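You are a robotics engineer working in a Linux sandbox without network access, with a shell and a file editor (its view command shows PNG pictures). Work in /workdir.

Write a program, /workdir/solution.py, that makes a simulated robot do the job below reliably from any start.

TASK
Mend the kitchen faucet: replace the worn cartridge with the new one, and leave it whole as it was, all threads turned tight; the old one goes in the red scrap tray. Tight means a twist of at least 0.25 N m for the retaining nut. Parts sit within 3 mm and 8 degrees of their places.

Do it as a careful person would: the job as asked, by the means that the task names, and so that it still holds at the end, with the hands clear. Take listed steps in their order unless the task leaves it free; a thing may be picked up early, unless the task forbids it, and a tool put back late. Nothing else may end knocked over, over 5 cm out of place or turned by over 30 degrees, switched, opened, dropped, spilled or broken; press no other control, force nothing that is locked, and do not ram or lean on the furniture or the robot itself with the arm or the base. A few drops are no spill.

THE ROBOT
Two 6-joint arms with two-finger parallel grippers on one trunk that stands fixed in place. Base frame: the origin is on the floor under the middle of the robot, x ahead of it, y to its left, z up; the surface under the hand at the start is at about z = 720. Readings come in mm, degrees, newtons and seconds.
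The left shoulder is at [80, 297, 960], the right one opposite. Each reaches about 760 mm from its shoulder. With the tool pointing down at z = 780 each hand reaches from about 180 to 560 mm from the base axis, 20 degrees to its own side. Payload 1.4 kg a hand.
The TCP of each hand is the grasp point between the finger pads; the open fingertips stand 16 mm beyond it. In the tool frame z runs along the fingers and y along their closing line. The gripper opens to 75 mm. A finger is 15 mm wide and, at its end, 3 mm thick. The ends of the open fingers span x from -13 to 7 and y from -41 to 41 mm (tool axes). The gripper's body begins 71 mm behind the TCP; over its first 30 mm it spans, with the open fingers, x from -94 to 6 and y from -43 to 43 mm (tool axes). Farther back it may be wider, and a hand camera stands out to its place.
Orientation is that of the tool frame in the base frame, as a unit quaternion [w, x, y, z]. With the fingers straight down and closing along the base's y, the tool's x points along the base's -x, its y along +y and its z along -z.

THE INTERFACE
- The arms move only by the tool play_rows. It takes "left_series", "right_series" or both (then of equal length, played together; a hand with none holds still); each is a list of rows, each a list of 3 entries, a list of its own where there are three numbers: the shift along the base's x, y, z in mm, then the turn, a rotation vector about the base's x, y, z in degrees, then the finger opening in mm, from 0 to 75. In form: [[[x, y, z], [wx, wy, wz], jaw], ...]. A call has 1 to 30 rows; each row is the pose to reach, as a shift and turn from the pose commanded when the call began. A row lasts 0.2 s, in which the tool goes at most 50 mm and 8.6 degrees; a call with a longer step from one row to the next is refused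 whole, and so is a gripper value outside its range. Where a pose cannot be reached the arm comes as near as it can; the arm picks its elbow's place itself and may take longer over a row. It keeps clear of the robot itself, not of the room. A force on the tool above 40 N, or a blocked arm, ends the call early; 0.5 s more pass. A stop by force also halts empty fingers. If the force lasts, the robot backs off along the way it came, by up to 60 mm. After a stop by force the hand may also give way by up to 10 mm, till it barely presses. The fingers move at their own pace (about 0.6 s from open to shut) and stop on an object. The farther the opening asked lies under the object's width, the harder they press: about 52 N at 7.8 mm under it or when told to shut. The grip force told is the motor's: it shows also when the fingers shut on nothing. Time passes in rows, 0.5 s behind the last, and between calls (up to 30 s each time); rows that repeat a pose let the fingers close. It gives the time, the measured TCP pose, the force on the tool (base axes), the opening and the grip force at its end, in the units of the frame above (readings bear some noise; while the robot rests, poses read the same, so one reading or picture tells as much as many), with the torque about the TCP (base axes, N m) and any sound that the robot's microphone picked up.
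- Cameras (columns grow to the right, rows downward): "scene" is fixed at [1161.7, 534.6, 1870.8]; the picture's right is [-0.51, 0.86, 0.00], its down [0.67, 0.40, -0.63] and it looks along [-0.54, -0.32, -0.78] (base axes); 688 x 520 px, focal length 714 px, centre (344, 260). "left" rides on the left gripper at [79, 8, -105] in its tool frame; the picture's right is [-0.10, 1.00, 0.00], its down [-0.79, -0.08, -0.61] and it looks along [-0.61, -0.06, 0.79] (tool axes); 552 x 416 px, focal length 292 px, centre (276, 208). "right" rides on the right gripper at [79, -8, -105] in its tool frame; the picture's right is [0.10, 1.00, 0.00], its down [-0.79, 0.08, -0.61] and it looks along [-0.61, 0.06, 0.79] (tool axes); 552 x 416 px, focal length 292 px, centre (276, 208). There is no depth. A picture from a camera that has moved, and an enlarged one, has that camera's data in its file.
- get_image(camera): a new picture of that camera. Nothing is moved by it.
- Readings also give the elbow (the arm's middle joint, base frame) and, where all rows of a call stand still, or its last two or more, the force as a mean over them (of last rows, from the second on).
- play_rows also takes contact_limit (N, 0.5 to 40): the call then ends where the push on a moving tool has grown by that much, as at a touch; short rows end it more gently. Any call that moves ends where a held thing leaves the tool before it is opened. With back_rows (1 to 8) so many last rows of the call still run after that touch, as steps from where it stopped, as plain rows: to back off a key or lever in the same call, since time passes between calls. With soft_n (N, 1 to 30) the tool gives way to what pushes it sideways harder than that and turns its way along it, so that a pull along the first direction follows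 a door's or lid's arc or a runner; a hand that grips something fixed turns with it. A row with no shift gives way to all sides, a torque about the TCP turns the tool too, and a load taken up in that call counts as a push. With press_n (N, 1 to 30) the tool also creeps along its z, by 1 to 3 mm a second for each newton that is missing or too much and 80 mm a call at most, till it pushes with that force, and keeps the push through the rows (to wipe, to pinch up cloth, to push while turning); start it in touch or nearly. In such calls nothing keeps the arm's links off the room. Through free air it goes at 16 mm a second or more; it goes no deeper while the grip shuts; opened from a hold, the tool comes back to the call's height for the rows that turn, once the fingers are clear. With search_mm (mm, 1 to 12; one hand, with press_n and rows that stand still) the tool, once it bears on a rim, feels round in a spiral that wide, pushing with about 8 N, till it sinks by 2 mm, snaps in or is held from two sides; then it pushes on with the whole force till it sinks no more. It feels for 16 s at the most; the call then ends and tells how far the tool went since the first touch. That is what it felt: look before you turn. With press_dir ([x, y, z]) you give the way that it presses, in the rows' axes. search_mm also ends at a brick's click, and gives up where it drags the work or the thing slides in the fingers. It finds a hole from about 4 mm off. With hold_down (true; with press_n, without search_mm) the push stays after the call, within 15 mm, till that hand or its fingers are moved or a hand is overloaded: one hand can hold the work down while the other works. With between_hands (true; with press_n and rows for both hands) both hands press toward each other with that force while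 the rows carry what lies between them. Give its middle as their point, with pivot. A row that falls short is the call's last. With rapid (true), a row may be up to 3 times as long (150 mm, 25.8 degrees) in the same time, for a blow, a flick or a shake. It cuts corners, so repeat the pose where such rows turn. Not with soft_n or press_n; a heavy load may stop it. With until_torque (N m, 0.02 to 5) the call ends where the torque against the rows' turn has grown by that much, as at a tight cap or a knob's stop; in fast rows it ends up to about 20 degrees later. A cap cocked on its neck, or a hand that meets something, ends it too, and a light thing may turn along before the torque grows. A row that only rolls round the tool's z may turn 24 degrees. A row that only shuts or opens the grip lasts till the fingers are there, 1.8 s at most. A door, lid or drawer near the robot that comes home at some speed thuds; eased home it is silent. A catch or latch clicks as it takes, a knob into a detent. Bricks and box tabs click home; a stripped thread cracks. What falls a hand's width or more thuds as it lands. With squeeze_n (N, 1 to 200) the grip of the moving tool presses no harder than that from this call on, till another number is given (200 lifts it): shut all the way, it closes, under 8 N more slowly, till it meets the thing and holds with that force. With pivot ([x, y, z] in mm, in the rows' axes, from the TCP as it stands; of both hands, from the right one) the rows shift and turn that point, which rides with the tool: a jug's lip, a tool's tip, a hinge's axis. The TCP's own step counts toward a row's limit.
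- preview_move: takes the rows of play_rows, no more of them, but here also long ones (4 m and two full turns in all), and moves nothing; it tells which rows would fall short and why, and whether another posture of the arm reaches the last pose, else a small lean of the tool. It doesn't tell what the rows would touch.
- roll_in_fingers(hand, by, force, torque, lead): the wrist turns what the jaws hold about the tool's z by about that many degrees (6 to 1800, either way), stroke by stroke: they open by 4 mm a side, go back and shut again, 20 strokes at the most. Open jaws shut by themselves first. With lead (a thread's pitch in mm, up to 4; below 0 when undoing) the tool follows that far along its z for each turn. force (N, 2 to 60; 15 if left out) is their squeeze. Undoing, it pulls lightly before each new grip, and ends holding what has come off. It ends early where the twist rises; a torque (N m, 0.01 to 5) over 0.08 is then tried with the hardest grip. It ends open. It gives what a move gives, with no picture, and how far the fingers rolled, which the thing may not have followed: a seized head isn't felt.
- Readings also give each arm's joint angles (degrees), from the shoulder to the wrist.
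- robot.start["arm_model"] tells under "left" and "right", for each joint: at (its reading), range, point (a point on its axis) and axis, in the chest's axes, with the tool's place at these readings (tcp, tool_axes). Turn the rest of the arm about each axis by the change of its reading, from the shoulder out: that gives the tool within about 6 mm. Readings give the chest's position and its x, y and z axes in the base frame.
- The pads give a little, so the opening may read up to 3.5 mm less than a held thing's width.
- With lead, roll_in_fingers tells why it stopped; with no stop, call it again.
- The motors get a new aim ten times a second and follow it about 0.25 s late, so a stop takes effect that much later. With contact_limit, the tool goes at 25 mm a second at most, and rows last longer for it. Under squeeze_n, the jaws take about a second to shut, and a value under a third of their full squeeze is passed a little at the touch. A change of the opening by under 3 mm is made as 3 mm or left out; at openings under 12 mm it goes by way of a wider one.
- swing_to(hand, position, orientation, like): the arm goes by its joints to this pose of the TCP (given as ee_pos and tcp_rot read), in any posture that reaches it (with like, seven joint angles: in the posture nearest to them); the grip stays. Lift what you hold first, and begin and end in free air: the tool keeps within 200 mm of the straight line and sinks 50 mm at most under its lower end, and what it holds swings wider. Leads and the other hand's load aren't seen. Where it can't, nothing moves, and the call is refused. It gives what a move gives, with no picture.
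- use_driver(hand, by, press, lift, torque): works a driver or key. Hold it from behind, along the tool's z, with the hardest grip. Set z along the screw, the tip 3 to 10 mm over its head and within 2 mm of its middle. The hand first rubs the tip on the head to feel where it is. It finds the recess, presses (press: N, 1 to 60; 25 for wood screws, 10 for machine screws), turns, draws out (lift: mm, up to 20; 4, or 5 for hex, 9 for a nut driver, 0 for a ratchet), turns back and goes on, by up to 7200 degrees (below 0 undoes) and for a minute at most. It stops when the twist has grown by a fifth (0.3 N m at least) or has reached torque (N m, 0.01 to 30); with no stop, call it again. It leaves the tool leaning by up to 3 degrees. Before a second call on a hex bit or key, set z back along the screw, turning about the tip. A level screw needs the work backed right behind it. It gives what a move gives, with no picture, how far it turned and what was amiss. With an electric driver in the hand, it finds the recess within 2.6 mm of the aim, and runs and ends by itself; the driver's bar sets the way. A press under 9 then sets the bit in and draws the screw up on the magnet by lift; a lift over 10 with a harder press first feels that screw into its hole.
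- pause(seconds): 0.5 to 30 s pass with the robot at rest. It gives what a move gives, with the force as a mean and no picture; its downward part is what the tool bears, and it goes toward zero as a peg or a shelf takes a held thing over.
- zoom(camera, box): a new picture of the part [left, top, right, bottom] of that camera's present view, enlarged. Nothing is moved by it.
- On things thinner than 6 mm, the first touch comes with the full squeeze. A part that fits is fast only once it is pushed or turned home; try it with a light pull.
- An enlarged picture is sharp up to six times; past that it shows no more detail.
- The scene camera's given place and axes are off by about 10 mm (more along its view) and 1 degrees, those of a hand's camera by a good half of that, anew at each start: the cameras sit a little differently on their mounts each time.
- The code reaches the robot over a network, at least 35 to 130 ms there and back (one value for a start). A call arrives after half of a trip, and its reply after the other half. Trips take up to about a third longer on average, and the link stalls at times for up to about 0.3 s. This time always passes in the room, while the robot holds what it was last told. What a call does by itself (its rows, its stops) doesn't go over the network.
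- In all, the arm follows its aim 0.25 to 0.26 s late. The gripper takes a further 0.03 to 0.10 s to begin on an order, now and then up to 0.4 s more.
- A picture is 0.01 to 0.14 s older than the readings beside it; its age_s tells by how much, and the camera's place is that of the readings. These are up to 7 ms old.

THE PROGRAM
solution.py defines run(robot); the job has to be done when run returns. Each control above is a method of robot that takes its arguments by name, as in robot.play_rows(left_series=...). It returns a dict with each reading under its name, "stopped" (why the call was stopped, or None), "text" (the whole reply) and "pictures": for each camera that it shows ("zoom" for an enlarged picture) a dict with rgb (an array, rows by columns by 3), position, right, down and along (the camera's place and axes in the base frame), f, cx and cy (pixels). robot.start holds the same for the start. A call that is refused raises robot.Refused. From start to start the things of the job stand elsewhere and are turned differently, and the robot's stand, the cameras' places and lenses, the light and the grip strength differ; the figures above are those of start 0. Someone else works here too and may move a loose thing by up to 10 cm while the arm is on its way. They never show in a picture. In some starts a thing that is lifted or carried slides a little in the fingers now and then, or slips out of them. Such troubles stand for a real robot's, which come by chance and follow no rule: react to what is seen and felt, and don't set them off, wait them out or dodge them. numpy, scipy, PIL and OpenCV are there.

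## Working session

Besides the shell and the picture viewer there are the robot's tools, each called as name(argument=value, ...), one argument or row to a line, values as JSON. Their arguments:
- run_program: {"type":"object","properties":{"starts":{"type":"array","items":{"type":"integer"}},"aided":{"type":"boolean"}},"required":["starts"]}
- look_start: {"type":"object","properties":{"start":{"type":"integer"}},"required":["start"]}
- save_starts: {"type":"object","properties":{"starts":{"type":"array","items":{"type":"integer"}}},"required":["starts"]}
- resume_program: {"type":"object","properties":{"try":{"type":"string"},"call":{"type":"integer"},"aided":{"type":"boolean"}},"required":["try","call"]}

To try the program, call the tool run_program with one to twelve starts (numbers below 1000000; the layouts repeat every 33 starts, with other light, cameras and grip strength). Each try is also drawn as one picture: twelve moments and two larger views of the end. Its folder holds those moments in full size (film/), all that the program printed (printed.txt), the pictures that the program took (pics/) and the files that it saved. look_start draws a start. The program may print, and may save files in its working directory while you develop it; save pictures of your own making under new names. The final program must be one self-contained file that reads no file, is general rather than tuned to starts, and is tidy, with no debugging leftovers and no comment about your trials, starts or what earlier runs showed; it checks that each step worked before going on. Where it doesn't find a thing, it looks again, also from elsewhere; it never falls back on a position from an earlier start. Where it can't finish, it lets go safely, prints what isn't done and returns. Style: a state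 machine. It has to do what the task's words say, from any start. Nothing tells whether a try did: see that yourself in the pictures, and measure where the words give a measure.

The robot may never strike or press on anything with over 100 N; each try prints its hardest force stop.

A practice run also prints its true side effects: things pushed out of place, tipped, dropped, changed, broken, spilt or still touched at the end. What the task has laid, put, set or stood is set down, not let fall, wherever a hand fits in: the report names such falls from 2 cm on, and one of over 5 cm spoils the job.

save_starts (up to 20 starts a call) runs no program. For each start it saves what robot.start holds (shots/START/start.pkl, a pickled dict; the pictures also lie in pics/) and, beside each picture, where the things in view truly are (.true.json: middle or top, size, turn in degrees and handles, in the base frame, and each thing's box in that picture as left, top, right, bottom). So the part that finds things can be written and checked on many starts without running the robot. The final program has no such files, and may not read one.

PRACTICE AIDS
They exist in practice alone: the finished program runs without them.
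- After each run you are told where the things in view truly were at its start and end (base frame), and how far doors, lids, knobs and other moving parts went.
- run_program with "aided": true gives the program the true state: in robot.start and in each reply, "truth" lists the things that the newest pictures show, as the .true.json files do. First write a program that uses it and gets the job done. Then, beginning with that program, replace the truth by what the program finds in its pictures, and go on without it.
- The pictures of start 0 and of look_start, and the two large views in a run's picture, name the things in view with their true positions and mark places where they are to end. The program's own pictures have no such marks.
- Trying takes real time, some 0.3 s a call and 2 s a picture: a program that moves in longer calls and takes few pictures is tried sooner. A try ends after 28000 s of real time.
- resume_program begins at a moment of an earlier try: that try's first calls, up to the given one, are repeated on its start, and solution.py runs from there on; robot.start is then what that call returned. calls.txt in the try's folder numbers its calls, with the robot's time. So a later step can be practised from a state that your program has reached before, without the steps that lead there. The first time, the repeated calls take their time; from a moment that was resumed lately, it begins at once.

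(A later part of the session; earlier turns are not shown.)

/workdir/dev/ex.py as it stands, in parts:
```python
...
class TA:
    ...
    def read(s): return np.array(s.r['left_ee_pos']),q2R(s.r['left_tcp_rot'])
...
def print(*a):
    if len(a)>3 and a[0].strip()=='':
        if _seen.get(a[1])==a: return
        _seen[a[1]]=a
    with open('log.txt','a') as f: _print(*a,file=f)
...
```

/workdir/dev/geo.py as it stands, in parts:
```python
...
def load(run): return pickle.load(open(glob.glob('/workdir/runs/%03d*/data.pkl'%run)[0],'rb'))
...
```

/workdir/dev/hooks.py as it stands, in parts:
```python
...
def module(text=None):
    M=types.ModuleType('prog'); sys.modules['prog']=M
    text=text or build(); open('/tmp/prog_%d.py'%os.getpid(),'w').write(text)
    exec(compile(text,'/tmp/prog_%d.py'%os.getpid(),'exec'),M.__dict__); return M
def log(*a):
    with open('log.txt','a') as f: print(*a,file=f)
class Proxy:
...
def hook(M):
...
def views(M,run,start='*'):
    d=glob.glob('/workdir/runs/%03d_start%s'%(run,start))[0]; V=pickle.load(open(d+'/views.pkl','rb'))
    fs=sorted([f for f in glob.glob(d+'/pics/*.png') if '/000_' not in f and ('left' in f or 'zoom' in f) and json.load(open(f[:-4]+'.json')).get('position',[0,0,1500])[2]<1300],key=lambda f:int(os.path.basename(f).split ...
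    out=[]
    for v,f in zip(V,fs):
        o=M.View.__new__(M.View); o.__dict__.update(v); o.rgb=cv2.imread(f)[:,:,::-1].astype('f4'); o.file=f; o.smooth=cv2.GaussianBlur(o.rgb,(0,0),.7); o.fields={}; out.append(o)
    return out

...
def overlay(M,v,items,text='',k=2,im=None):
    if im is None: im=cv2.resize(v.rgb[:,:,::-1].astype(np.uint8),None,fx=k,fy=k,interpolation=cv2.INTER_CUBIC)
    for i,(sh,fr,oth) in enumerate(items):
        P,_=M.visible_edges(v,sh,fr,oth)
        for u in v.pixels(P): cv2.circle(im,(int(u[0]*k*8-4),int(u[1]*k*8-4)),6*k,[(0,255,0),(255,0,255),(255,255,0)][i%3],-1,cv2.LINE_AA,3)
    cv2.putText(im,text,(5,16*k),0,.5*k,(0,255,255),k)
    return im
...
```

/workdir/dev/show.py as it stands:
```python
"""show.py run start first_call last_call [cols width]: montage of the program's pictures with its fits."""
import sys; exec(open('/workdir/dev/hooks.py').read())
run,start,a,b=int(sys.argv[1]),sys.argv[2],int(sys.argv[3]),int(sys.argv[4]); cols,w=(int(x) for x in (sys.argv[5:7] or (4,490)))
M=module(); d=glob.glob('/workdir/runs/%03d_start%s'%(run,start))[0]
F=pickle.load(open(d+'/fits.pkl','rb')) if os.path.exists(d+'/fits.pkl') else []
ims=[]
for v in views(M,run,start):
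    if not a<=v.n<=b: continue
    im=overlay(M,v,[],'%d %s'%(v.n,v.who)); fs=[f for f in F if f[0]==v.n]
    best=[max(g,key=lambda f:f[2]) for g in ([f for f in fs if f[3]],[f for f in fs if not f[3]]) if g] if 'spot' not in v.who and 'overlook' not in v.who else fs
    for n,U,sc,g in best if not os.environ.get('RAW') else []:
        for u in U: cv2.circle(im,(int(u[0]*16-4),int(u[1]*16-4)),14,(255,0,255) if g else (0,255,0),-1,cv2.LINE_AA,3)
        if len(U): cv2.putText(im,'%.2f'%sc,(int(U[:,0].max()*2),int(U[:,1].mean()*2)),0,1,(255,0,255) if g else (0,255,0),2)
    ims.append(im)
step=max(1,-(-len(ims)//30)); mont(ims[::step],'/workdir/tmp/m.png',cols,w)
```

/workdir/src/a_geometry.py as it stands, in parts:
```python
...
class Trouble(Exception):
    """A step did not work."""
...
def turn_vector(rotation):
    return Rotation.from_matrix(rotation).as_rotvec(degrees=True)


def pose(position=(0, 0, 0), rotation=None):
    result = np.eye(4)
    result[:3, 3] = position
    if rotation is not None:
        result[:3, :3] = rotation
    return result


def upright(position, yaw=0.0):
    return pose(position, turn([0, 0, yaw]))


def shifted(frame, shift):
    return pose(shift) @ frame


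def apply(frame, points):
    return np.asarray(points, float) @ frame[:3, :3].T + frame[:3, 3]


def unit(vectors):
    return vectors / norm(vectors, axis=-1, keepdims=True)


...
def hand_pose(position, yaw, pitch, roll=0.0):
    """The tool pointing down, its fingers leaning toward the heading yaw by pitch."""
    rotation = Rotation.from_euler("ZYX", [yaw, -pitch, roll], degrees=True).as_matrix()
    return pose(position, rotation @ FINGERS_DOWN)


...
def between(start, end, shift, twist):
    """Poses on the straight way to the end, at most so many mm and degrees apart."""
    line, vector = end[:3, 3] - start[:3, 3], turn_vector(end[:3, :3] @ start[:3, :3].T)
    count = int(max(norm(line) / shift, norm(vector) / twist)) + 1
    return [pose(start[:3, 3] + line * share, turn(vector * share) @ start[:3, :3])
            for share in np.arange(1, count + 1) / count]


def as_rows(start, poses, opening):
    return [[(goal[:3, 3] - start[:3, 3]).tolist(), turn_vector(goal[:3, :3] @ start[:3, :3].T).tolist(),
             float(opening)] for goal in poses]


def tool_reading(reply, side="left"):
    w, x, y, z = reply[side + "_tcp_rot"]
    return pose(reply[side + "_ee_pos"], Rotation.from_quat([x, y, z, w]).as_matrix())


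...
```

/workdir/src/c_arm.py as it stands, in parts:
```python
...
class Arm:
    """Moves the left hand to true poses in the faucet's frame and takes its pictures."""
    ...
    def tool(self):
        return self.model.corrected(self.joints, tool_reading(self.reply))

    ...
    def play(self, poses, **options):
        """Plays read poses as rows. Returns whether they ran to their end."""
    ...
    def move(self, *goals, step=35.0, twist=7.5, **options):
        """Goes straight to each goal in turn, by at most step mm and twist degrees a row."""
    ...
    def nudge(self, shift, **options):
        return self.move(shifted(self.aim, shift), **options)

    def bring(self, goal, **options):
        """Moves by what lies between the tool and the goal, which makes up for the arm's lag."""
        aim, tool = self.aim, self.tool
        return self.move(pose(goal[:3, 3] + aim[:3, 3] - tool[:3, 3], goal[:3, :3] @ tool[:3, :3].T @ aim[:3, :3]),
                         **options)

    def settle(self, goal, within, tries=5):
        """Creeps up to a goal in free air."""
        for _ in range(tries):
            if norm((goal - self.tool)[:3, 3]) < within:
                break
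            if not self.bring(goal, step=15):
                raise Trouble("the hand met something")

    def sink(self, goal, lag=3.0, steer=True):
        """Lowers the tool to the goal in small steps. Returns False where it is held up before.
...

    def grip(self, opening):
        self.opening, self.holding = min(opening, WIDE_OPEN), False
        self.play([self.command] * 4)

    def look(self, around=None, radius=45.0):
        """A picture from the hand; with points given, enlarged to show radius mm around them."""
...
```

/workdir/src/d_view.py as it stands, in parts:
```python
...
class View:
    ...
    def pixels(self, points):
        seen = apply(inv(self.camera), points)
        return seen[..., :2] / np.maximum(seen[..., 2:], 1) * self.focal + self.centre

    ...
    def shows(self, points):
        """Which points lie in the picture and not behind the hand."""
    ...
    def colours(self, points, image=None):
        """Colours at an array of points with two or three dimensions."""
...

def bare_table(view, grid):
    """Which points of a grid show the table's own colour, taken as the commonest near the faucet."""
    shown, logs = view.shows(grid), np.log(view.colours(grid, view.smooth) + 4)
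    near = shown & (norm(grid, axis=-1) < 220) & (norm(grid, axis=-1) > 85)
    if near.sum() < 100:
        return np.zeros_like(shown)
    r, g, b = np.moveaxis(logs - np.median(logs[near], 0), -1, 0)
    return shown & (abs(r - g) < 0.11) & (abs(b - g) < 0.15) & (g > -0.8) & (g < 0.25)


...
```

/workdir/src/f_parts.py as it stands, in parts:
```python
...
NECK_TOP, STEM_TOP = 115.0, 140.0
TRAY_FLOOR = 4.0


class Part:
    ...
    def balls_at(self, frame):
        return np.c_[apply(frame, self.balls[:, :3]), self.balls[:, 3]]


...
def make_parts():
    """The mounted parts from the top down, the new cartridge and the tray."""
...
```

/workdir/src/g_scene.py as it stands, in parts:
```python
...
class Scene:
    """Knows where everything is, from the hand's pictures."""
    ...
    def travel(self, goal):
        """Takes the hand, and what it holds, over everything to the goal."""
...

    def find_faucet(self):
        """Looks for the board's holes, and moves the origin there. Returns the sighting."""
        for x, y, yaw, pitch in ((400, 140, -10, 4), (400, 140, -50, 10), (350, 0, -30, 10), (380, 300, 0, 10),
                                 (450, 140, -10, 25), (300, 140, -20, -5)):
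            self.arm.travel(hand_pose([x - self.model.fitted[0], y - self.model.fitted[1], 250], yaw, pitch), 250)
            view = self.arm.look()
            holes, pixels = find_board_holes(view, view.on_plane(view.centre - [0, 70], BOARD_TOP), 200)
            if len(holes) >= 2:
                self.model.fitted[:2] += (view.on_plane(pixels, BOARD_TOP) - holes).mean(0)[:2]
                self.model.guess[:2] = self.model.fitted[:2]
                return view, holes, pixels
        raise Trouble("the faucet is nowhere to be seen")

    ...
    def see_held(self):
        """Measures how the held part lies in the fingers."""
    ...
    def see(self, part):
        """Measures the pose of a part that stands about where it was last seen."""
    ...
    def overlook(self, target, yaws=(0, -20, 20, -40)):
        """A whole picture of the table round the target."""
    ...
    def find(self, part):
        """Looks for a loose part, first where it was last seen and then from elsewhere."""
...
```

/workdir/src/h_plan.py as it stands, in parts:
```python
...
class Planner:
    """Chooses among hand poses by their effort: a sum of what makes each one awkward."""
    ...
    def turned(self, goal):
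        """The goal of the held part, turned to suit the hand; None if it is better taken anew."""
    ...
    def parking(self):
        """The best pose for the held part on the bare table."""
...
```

```bash
cd /workdir; cat > src/i_job.py <<'E'
# ---------------------------------------------------------------- the job

class State(Enum):
    (PARK_RIGHT_ARM, CALIBRATE, SURVEY, NEXT_STEP, TAKE, UNSCREW, LIFT, PUT_ASIDE, SCRAP, MOUNT, TIGHTEN,
     RELEASE, CHECK, RECOVER, FINISH, GIVE_UP, END) = range(17)


class Job:
    """The state machine. Each state has a method of its name, which returns the next state."""

    TRIES = 6
    TIGHT = 0.42

    def __init__(self, robot):
        self.robot = robot
        self.arm = Arm(robot)
        self.scene = Scene(self.arm)
        self.planner = Planner(self.scene)
        *covers, worn, new, self.tray = self.scene.parts
        self.nut = covers[3]
        self.steps = ([(part, State.PUT_ASIDE) for part in covers] + [(worn, State.SCRAP)]
                      + [(part, State.MOUNT) for part in [new] + covers[::-1]])
        self.state, self.part, self.purpose = State.PARK_RIGHT_ARM, None, None
        self.failed, self.troubles = None, []

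    def run(self):
        while self.state is not State.END:
            self.advance()

    def advance(self):
        try:
            self.state = getattr(self, self.state.name.lower())()
        except (Trouble, self.robot.Refused) as trouble:
            self.troubles.append(trouble)
            if isinstance(trouble, Slipped):
                self.scene.held = None
            if self.state is not State.RECOVER:
                self.failed = self.state
            self.state = State.RECOVER if len(self.troubles) <= self.TRIES else State.GIVE_UP

    # ---- getting ready

    def park_right_arm(self):
        here = tool_reading(self.arm.reply, "right")
        rows = as_rows(here, between(here, hand_pose([240, -400, 1020], -35, 15), 35, 7), WIDE_OPEN)
        self.arm.reply = self.robot.play_rows(right_series=rows)
        if self.arm.reply["right_ee_pos"][1] > -330:
            raise Trouble("the right arm does not get out of the way")
        return State.CALIBRATE

    def calibrate(self):
        self.scene.calibrate()
        return State.SURVEY

    def survey(self):
        self.scene.survey()
        return State.NEXT_STEP

    def next_step(self):
        self.troubles = []
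        if not self.steps:
            return State.FINISH
        self.part, self.purpose = self.steps[0]
        return State.TAKE

    # ---- picking up

    def take(self):
        arm, scene, part = self.arm, self.scene, self.part
        goal = {State.MOUNT: part.seat, State.SCRAP: self.tray.frame}.get(self.purpose)
        grasp = self.planner.grasp(part, goal)
        arm.opening = part.opening
        scene.travel(part.frame @ grasp @ BACK_OFF)
        before = part.frame
        scene.see(part)
        if norm(turn_vector(part.frame[:3, :3] @ before[:3, :3].T)) > 20:
            return State.TAKE
        if not arm.move(part.frame @ grasp @ BACK_OFF, part.frame @ grasp @ pose([0, 0, -4]), step=10, contact_limit=10):
            raise Trouble(f"the fingers met something on their way to the {part.name}")
        scene.see(part)
        arm.settle(part.frame @ grasp, 1.0)
        scene.grip(part)
        return State.UNSCREW if part is self.nut and part.on_faucet and self.purpose is State.PUT_ASIDE else State.LIFT

    def unscrew(self):
        arm, scene, nut = self.arm, self.scene, self.nut
        sweep = self.planner.sweep(nut)
        for _ in range(240 // len(sweep)):
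            self.regrip(sweep[0])
            arm.move(*sweep[1:], twist=5.5)
            level = arm.tool[2, 3]
            arm.nudge(6 * UP, step=2)
            if arm.tool[2, 3] > level + 3.5:
                return State.LIFT
        raise Trouble("the nut does not come off")

    def regrip(self, tool):
        """Lets go of the nut, goes round it to a new pose and takes it again."""
        arm = self.arm
        arm.relax()
        arm.grip(self.nut.width + 14)
        arm.move(tool)
        arm.settle(tool, 1.5, tries=2)
        self.scene.grip(self.nut)

    def lift(self):
        arm, part = self.arm, self.part
        if part.on_faucet:
            self.scene.see_held()
            rise = (part.entry if "cartridge" in part.name else STEM_TOP) + 12 - part.frame[2, 3]
            if not arm.nudge(rise * UP, step=4):
                raise Trouble(f"the {part.name} does not come off")
        else:
            arm.nudge(25 * UP, step=8)
        self.scene.see_held()
        return self.purpose

    # ---- putting down

    def set_down(self, goal):
        arm, scene = self.arm, self.scene
        scene.see_held()
        arm.bring(shifted(goal, 7 * UP) @ scene.grasp, step=8, contact_limit=10)
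        arm.sink(shifted(goal, -4 * UP) @ scene.grasp, lag=2)
        if arm.tool[2, 3] > (goal @ scene.grasp)[2, 3] + 6:
            raise Trouble(f"something is under the {scene.held.name}")
        return State.RELEASE

    def put_aside(self):
        goal = self.planner.parking()
        self.scene.travel(shifted(goal, 45 * UP) @ self.scene.grasp)
        self.scene.check_free(goal)
        return self.set_down(goal)

    def scrap(self):
        scene = self.scene
        scene.find(self.tray)
        goal = self.planner.turned(shifted(self.tray.frame, TRAY_FLOOR * UP))
        if goal is None:
            return State.PUT_ASIDE
        scene.travel(shifted(goal, 55 * UP) @ scene.grasp)
        scene.see(self.tray)
        goal[:2, 3] = self.tray.frame[:2, 3]
        self.arm.move(shifted(goal, 50 * UP) @ scene.grasp)
        return self.set_down(goal)

    def mount(self):
        arm, scene, part = self.arm, self.scene, self.part
        goal = self.planner.turned(part.seat)
        if goal is None:
            return State.PUT_ASIDE

        def tool_at(height):
            return shifted(goal, (height - goal[2, 3]) * UP) @ scene.grasp

        top = (part.entry if "cartridge" in part.name else STEM_TOP) + 12
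        scene.travel(tool_at(top))
        scene.see_held()
        arm.settle(tool_at(top - 4), 1.2)
        arm.bring(tool_at(part.entry + 4), step=5, contact_limit=6)
        for _ in range(8):
            scene.see_held()
            arm.settle(tool_at(part.entry + 2), 0.5, tries=4)
            if arm.sink(tool_at(part.entry - 3)):
                break
            scene.see_held()
            off = part.frame[:3, 3] * [1, 1, 0]
            arm.nudge(-off - 2.5 * unit(off), step=0.5)
            if arm.sink(tool_at(part.entry - 3), steer=False):
                break
            arm.bring(tool_at(part.entry + 3))
        else:
            raise Trouble(f"the {part.name} does not go on")
        arm.sink(tool_at(part.seat[2, 3] - 3), lag=8, steer=False)
        scene.see_held()
        return State.TIGHTEN if part is self.nut else State.RELEASE

    def tighten(self):
        arm, scene, nut = self.arm, self.scene, self.nut
        sweep = self.planner.sweep(nut)[::-1]
        for _ in range(240 // len(sweep)):
            self.regrip(sweep[0])
            if not arm.move(*shifted(sweep[1:], -2.5 * UP), twist=3.4, until_torque=self.TIGHT):
                scene.see_held()
                return State.RELEASE
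        raise Trouble("the nut does not get tight")

    def release(self):
        arm, scene = self.arm, self.scene
        scene.let_go()
        arm.move(arm.aim @ BACK_OFF, step=15)
        return State.CHECK

    def check(self):
        """Looks whether the part has stayed where it was put, and whether that ends the step."""
        part = self.part
        self.scene.see(part)
        if self.purpose is State.MOUNT:
            if part.on_faucet and not part.seated:
                raise Trouble(f"the {part.name} is not in its place")
            done = part.on_faucet
        elif self.purpose is State.SCRAP:
            done = (abs(apply(inv(self.tray.frame), part.frame[:3, 3])) < [50, 35, 25]).all()
        else:
            done = not part.on_faucet
        if not done:
            return State.TAKE
        self.steps.pop(0)
        return State.NEXT_STEP

    # ---- ending

    def recover(self):
        raise Trouble("no recovery")

    def finish(self):
        self.scene.overlook(60 * UP)
        print("The faucet is mended, and the worn cartridge is in the scrap tray.")
        return State.END

    def give_up(self):
        print("Not finished:", self.troubles[0])
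        return State.END


def run(robot):
    Job(robot).run()
E
python - <<'E'
def sub(f,a,b,cnt=1):
    s=open(f).read(); assert a in s,(f,a); open(f,'w').write(s.replace(a,b,cnt))
sub('src/f_parts.py',"TRAY_FLOOR = 4.0\n","TRAY_FLOOR = 4.0\nBACK_OFF = pose([0, 0, -55])\n")
sub('src/c_arm.py','''    def grip(self, opening):''','''    def relax(self):
        """Stops pushing: commands the pose where the tool is."""
        self.play([tool_reading(self.reply)])

    def grip(self, opening):''')
sub('src/g_scene.py','''    def find_faucet(self):''','''    def grip(self, part):
        """Shuts the fingers on a part, and checks by their gap that they have it."""
        self.grasp = inv(part.frame) @ self.arm.tool
        if part.on_faucet and not part.keyed:
            self.grasp = upright([0, 0, 0], 0) @ self.grasp
        self.arm.grip(0)
        if not -4.5 < self.arm.gap - part.width < 2.5:
            raise Trouble(f"the fingers have not got the {part.name}")
        self.held, self.arm.holding = part, part.width - 7

    def let_go(self):
        part, self.held = self.held, None
        part.frame = self.arm.tool @ inv(self.grasp)
        self.arm.relax()
        self.arm.grip(part.opening)

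    def check_free(self, frame):
        """Looks whether the table is still bare where the held part is to stand."""
        view = self.arm.look()
        balls = self.held.balls_at(frame)
        under = (norm(self.GRID[..., None, :2] - balls[:, :2], axis=-1) < balls[:, 3] + 6).any(-1)
        sights = self.GRID[under][:, None] + unit(view.eye - self.GRID[under])[:, None] * np.arange(20.0, 200.0, 3.0)[:, None]
        carried = self.held.balls_at(view.tool @ inv(self.grasp))
        hidden = (norm(sights[..., None, :] - carried[:, :3], axis=-1) < carried[:, 3] + 14).any((1, 2))
        taken = view.shows(self.GRID[under]) & ~hidden & ~bare_table(view, self.GRID)[under]
        if taken.sum() > 12:
            self.bare[under] &= ~taken
            raise Trouble(f"something is in the place meant for the {self.held.name}")

    def find_faucet(self):''')
sub('src/g_scene.py','''        if part.on_faucet and not part.keyed:
            self.grasp = upright([0, 0, 0], 0) @ self.grasp
''','')
sub('src/i_job.py','''        arm.relax()
        arm.grip(self.nut.width + 14)
        arm.move(tool)
''','''        self.scene.let_go()
        arm.move(tool)
''')
E
cat >> dev/hooks.py <<'E'
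def drive(M,robot,resume=None,stop=None,patch=None,strict=False):
    """Runs the job state by state; keeps a pickle at each state's start. resume=(try, call)."""
    robot=Proxy(robot)
    if resume:
        job=pickle.load(open(sorted(glob.glob('/workdir/runs/%s/job_%04d_*.pkl'%resume))[-1],'rb')); robot.n=resume[1]
        job.robot=job.arm.robot=robot
        fresh=M.make_parts()
        for p,q in zip(job.scene.parts,fresh):
            keep={k:getattr(p,k) for k in ('frame',)}; seat=p.seat; p.__dict__.update(q.__dict__); p.__dict__.update(keep)
    else: job=M.Job(robot)
    if patch: patch(job)
    k=0
    while job.state is not M.State.END:
        job.robot=job.arm.robot=None; k+=1
        pickle.dump(job,open('job_%04d_%03d.pkl'%(robot.n,k),'wb')); job.robot=job.arm.robot=robot
        log('== %d %s %s  [cpu %.0f]'%(robot.n,job.state.name,job.part.name if job.part else '',time.process_time()))
        if stop and stop(job): break
        n=len(job.troubles); job.advance()
        if len(job.troubles)>n:
            log('!! TROUBLE',repr(job.troubles[-1])); print('TROUBLE at call',robot.n,job.part.name if job.part else '',repr(job.troubles[-1]))
            if strict: break
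    return job
E
cat > solution.py <<'E'
exec(open('/workdir/dev/hooks.py').read())
M=module(); hook(M)
def run(robot):
    drive(M,robot,strict=True)
E
python -c "
exec(open('/workdir/dev/hooks.py').read()); M=module()"
```

```text
(no output)
```

run_program(
  starts=[0],
)

```text
start 0: the program ran to its end; ended at 81 s after 37 calls; force stops 0; side effects: fc handle is still touched; picture: runs/020_start0/film.png
truly, at the start (base frame, mm): new cartridge middle [425.0, 233.0, 760.0], turned 15.0 degrees; dome cover middle [480.0, 120.0, 817.0], turned 180.0 degrees; lever handle middle [480.0, 156.0, 857.0], turned 180.0 degrees; red scrap tray top [330.0, -30.0, 724.0], turned 177.0 degrees; scrap tray middle [330.0, -30.0, 737.0], turned 177.0 degrees; faucet leaflet middle [632.0, -142.0, 853.0], turned 173.0 degrees
truly, at the end (base frame, mm): new cartridge middle [425.0, 233.0, 760.0], turned 15.0 degrees; limit ring middle [480.0, 120.0, 830.0], turned 180.0 degrees; dome cover middle [480.0, 120.0, 817.0], turned 180.0 degrees; lever handle middle [591.0, 207.0, 777.0], turned -161.0 degrees; worn cartridge middle [480.0, 121.0, 820.0], turned 180.0 degrees; red scrap tray top [330.0, -30.0, 724.0], turned 177.0 degrees; short edge trim middle [707.0, 125.0, 740.0], turned -90.0 degrees; long edge trim middle [759.0, 125.0, 740.0], turned -90.0 degrees; tee spacer middle [815.0, 170.0, 745.0], turned 180.0 degrees; tee spacer middle [815.0, 225.0, 745.0], turned 180.0 degrees; tee spacer middle [815.0, 115.0, 745.0], turned 180.0 degrees; tee spacer middle [870.0, 170.0, 745.0], turned 180.0 degrees; tee spacer middle [870.0, 225.0, 745.0], turned 180.0 degrees; corner block middle [843.0, 45.0, 740.0], turned -90.0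 degrees; tee spacer middle [870.0, 115.0, 745.0], turned 180.0 degrees; faucet leaflet middle [632.0, -142.0, 853.0], turned 173.0 degrees
TROUBLE at call 37 lever Trouble('something is in the place meant for the lever')
```

```bash
cd /workdir; cat runs/020_start0/log.txt | cut -c1-190 | tail -42; python dev/show.py 20 0 25 100 3 600
```

```text
#10 22s calibrate/calibrate p [-70.7  20.2 194.4] [-122.6  -14.8   -0.5] e [-0.4 -0.1 -0.1] F [1.1, -1.3, 0.2] Mz -0.02 gap 75.0
#12 30s calibrate/calibrate p [-75.4  55.1 188.2] [ 77.2 -14.9   0.1] e [-0.8  0.7 -1.6] F [1.2, -0.5, 0.2] Mz -0.02 gap 75.0
#14 35s calibrate/calibrate p [-21.7 156.5 192.9] [-43.1  34.9   0.2] e [-2.1 -0.5 -0.6] F [-2.0, 0.2, -0.2] Mz 0.01 gap 75.0
#16 38s calibrate/calibrate p [ 14.   23.5 201.3] [-102.9    5.4    0.2] e [ 0.  -0.1 -0.6] F [-1.3, 1.8, -0.1] Mz 0.0 gap 75.0
    fit@5 calibrate/faucet_in group [-0.3   0.75  0.83] [ 0.1 -0.1  0. ] score 0.62 n 462
    fit@7 calibrate/faucet_in group [-0.72 -1.36 -0.57] [ 0.2 -0.1  0.3] score 0.65 n 492
    fit@9 calibrate/faucet_in group [0.08 0.08 1.09] [ 0.   0.2 -0.2] score 0.62 n 498
    fit@11 calibrate/faucet_in group [-1.11 -1.75  0.91] [-0.2 -0.  -0.2] score 0.74 n 379
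    fit@13 calibrate/faucet_in group [-0.76  0.99 -0.06] [ 0.1 -0.   0. ] score 0.75 n 446
    fit@15 calibrate/faucet_in group [-0.03  0.58 -1.05] [-0.1 -0.1  0.2] score 0.61 n 490
    fit@17 calibrate/faucet_in group [-0.43 -0.98  0.41] [-0.  -0.1 -0.2] score 0.79 n 430
== 17 SURVEY   [cpu 11]
#18 50s survey/overlook p [-132.1  139.1  200.2] [-10.8  -0.3   0. ] e [-2.3  2.2 -1.4] F [0.5, -0.7, -0.5] Mz 0.01 gap 75.0
#20 52s survey/overlook p [ 43.2 141.5 191.6] [-6.6 10.   0.1] e [-1.5  2.9 -1.3] F [-1.9, 0.5, -0.6] Mz 0.03 gap 75.0
#22 55s survey/overlook p [ 11.9 -49.8 214.7] [-29.8  19.9  -0. ] e [-0.   2.2 -1.1] F [-1.3, 1.4, -0.1] Mz 0.0 gap 75.0
#24 57s survey/overlook p [-125.4 -108.9  203.3] [-46.5  -0.1  -0.3] e [-1.2 -0.1  1.7] F [0.4, 0.5, -0.2] Mz -0.02 gap 75.0
    fit@19 survey/spot  [-119.19  216.41    0.09] [-170.4    0.    -0.1] score 0.10 n 298
    fit@19 survey/spot  [-55.52 116.25   0.27] [18.7 -0.3  0.2] score 0.60 n 267
    fit@19 survey/spot  [-149.42 -146.1     0.31] [-2.4 -0.1  0.1] score 0.44 n 80
    fit@25 survey/spot  [-151.29 -154.14    0.59] [-2.4 -0.   0.1] score 0.74 n 107
== 25 NEXT_STEP   [cpu 14]
== 25 TAKE lever  [cpu 14]
#26 63s advance/take p [ -9.9  13.5 194.2] [-54.8  15.5   0. ] e [-0.1 -0.7 -0.9] F [2.4, -0.2, 1.3] Mz 0.04 gap 56.0
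    fit@27 look_at/faucet_in group [ 1.22 -2.69  0.91] [-0.  -0.1 -0.3] score 0.58 n 315
    fit@27 take/see  [  0.84  -1.66 119.98] [89.3  2.3  0.4] score 0.67 n 236
#28 67s advance/take p [ -1.8   1.5 144.9] [-55.4  17.4  -1.7] e [-1.1 -0.5  0.3] F [-0.6, 1.0, 0.6] Mz -0.01 gap 56.0
    fit@29 look_at/faucet_in group [ 0.32 -3.8  -0.18] [-0.1 -0.1 -0.2] score 0.66 n 286
    fit@29 take/see  [  0.04  -0.27 122.21] [89.3  2.8 -0. ] score 0.61 n 231
#30 70s take/settle p [ -1.    2.7 140.4] [-54.8  18.   -1.9] e [-0.9 -0.4 -2.4] F [0.9, 0.0, 0.1] Mz 0.0 gap 56.0
#31 70s take/settle p [ -1.1   2.6 142.9] [-55.1  18.4  -1.7] e [-1.  -0.2 -2.4] F [1.8, -0.2, -0.6] Mz -0.04 gap 56.0
#32 72s grip/grip p [ -0.5   2.3 144.4] [-55.2  18.6  -1.4] e [-0.4 -0.5 -0.9] F [-2.1, 0.6, -0.9] Mz 0.01 gap 34.9
== 32 LIFT lever  [cpu 17]
    fit@33 look_at/faucet_in group [ 0.34 -3.93  0.12] [-0.1 -0.1 -0.2] score 0.71 n 276
    fit@33 lift/see_held  [ -0.01   0.08 124.2 ] [89.5  2.4 -0.2] score 0.56 n 200
    fit@33 lift/see_held  [ -0.07   0.17 124.23] [90.2  2.3 -0.1] score 0.59 n 199
    fit@33 lift/see_held  [  0.04   0.17 124.2 ] [91.3  2.3 -0.3] score 0.68 n 200
#34 76s advance/lift p [ -0.6   4.3 168.6] [-55.1  18.4  -1.3] e [-0.6  1.4 -4.3] F [0.3, -0.7, -2.3] Mz -0.03 gap 34.9
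    fit@35 look_at/faucet_in group [ 1.76 -2.56  1.1 ] [ 0.1 -0.3 -0.3] score 0.69 n 403
    fit@35 lift/see_held  [ -1.43   0.6  148.13] [91.3  2.3 -0.1] score 0.69 n 199
== 35 PUT_ASIDE lever  [cpu 20]
#36 81s advance/put_aside p [120.9  56.2  71.8] [-32.3  31.  -11.7] e [-3.5  0.4  2.1] F [0.5, 0.5, -0.8] Mz -0.01 gap 34.9
!! TROUBLE Trouble('something is in the place meant for the lever')
```

View /workdir/tmp/m.png

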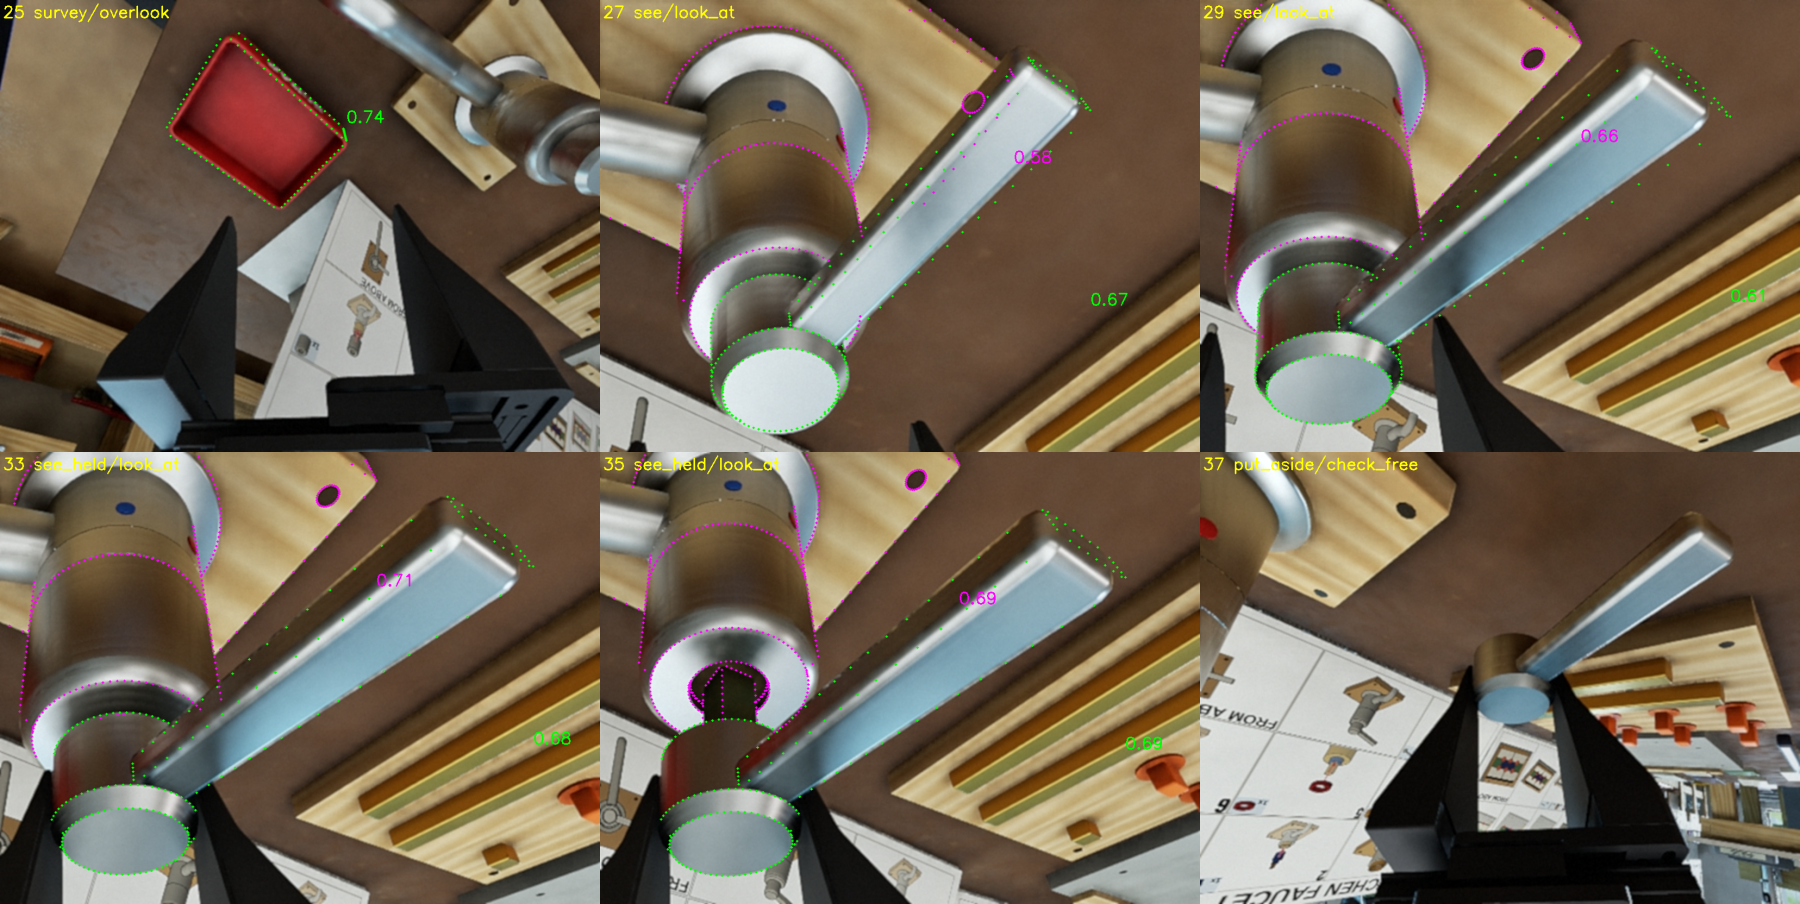

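```bash
cd /workdir; python - <<'E'
exec(open('/workdir/dev/hooks.py').read())
M=module(); v=views(M,20)[-1]; job=pickle.load(open(sorted(glob.glob('runs/020_start0/job_*'))[-1],'rb')); S=job.scene; G=S.GRID
sh=v.shows(G); n=np.linalg.norm(G,axis=2); c=v.colours(G,v.smooth)
print('ref near faucet',np.median(c[sh&(n<220)&(n>85)],0),'ref known bare',np.median(c[sh&S.bare],0))
for p in [(128,49,0),(128,90,0),(128,130,0),(110,49,0),(150,30,0)]: print(p,v.colours(np.array([p],float)))
E
```

```text
ref near faucet [91.81 71.35 56.08] ref known bare [91.4  71.08 55.73]
(128, 49, 0) [[91.   66.81 48.44]]
(128, 90, 0) [[75.32 54.48 37.87]]
(128, 130, 0) [[74.7  54.35 37.25]]
(110, 49, 0) [[91.53 65.87 47.11]]
(150, 30, 0) [[92.2  71.2  55.14]]
```

```bash
cd /workdir; python - <<'E'
exec(open('/workdir/dev/hooks.py').read())
M=module(); globals().update({k:v for k,v in vars(M).items() if not k.startswith('__')})
view=views(M,20)[-1]; job=pickle.load(open(sorted(glob.glob('runs/020_start0/job_*'))[-1],'rb')); self=job.scene
frame=job.planner.parking(); print(frame[:3,3])
balls = self.held.balls_at(frame)
under = (norm(self.GRID[..., None, :2] - balls[:, :2], axis=-1) < balls[:, 3] + 6).any(-1)
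sights = self.GRID[under][:, None] + unit(view.eye - self.GRID[under])[:, None] * np.arange(20.0, 200.0, 3.0)[:, None]
carried = self.held.balls_at(view.tool @ inv(self.grasp))
hidden = (norm(sights[..., None, :] - carried[:, :3], axis=-1) < carried[:, 3] + 14).any((1, 2))
b=bare_table(view, self.GRID); taken = view.shows(self.GRID[under]) & ~hidden & ~b[under]
im=overlay(M,view,[])
for u,t in zip(view.pixels(self.GRID[under]),taken): cv2.circle(im,(int(u[0]*2),int(u[1]*2)),3,(0,0,255) if t else (0,255,0),-1)
print(view.colours(self.GRID[under][taken],view.smooth)[:8],taken.sum(),hidden.sum(),under.sum())
cv2.imwrite('tmp/m.png',im)
E
```

```text
[127.69  48.86   5.68]
[[74.19 51.41 33.03]
 [72.67 49.42 31.89]
 [73.62 51.05 33.78]
 [74.79 52.36 34.59]
 [74.62 52.62 34.5 ]
 [72.72 51.2  33.86]
 [75.14 49.52 30.89]
 [73.21 49.01 30.65]] 41 63 244
```

View /workdir/tmp/m.png

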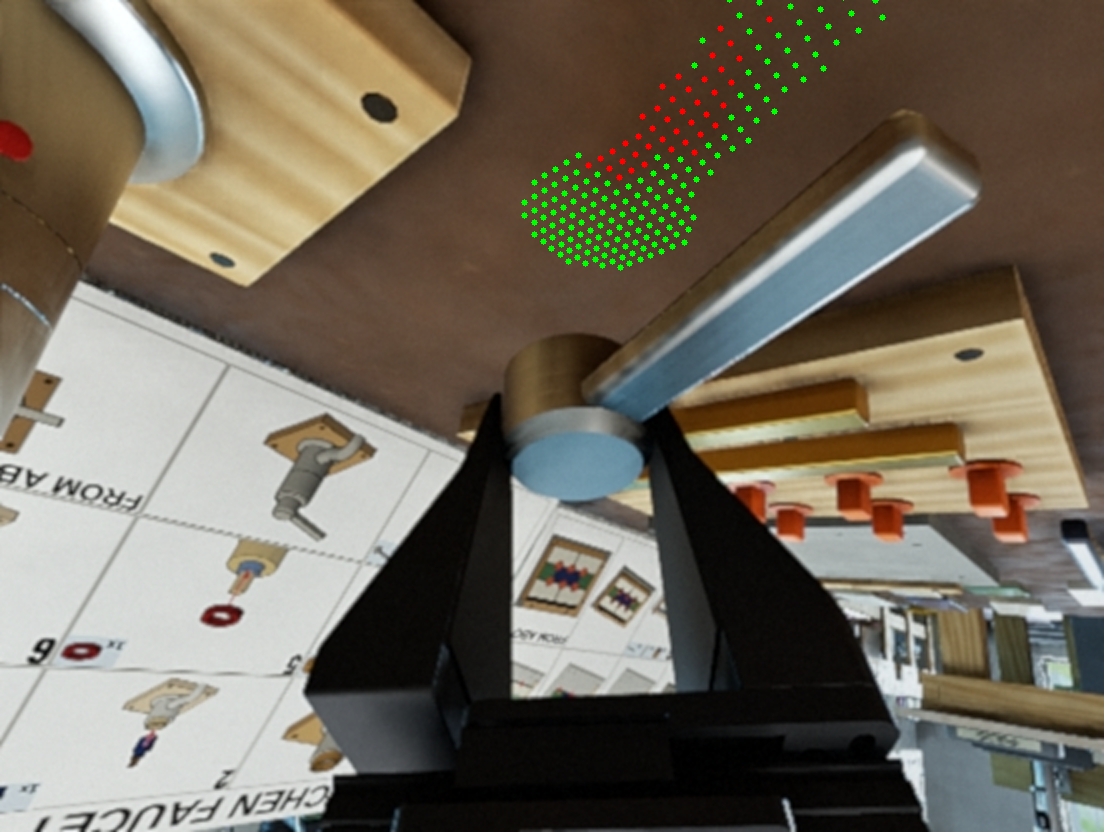

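```bash
cd /workdir; cat > dev/ed.py <<'E'
def sub(f,a,b,cnt=1):
    f='/workdir/src/'+[x for x in __import__('os').listdir('/workdir/src') if x.startswith(f)][0]
    s=open(f).read(); assert a in s,(f,a); open(f,'w').write(s.replace(a,b,cnt))
def cut(f,start,end,new):
    f='/workdir/src/'+[x for x in __import__('os').listdir('/workdir/src') if x.startswith(f)][0]
    s=open(f).read(); a=s.index(start); b=s.index(end,a+1) if end else len(s); open(f,'w').write(s[:a]+new+s[b:])
E
cat > dev/sol.sh <<'E'
#!/bin/bash
# sol.sh 'drive args'
cat > /workdir/solution.py <<X
exec(open('/workdir/dev/hooks.py').read())
M=module(); hook(M)
def run(robot):
    drive(M,robot,$1)
X
cd /workdir; python -c "
exec(open('/workdir/dev/hooks.py').read()); M=module()"
E
chmod +x dev/sol.sh
python - <<'E'
exec(open('dev/ed.py').read())
sub('d','def bare_table(view, grid):','def bare_table(view, grid, slack=1.0):')
sub('d','r, g, b = np.moveaxis(logs - np.median(logs[near], 0), -1, 0)','r, g, b = np.moveaxis(logs - np.median(logs[near], 0), -1, 0) / slack')
sub('g','~bare_table(view, self.GRID)[under]','~bare_table(view, self.GRID, 2)[under]')
E
dev/sol.sh "resume=('020_start0',35),strict=True"
```

```text
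(no output)
```

resume_program(
  try="020_start0",
  call=35,
)

```text
start 0: the program ran to its end; ended at 796 s after 430 calls; force stops 0; side effects: none; picture: runs/021_start0/film.png
truly, at the start (base frame, mm): new cartridge middle [425.0, 233.0, 760.0], turned 15.0 degrees; dome cover middle [480.0, 120.0, 817.0], turned 180.0 degrees; lever handle middle [480.0, 156.0, 857.0], turned 180.0 degrees; red scrap tray top [330.0, -30.0, 724.0], turned 177.0 degrees; scrap tray middle [330.0, -30.0, 737.0], turned 177.0 degrees; faucet leaflet middle [632.0, -142.0, 853.0], turned 173.0 degrees
truly, at the end (base frame, mm): new cartridge middle [480.0, 121.0, 820.0], turned -180.0 degrees; nylon ring middle [480.0, 120.0, 818.0], turned 177.0 degrees; retaining nut middle [480.0, 120.0, 813.0], turned -26.0 degrees; limit ring middle [513.0, 262.0, 724.0], turned -160.0 degrees; dome cover middle [338.0, 248.0, 742.0], turned -180.0 degrees; lever handle middle [596.0, 204.0, 730.0], turned -162.0 degrees; worn cartridge middle [331.0, -32.0, 764.0], turned 140.0 degrees; scrap tray middle [330.0, -30.0, 737.0], turned 177.0 degrees; short edge trim middle [707.0, 125.0, 740.0], turned -90.0 degrees; faucet leaflet middle [632.0, -142.0, 853.0], turned 173.0 degrees; long edge trim middle [759.0, 125.0, 740.0], turned -90.0 degrees; tee spacer middle [815.0, 115.0, 745.0], turned 180.0 degrees; tee spacer middle [815.0, 170.0, 745.0], turned 180.0 degrees; tee spacer middle [815.0, 225.0, 745.0], turned 180.0 degrees; corner block middle [843.0, 45.0, 740.0], turned -90.0 degrees; tee spacer middle [870.0, 115.0, 745.0], turned 180.0 degrees
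TROUBLE at call 465 nut Trouble('the nut is not in its place')
```

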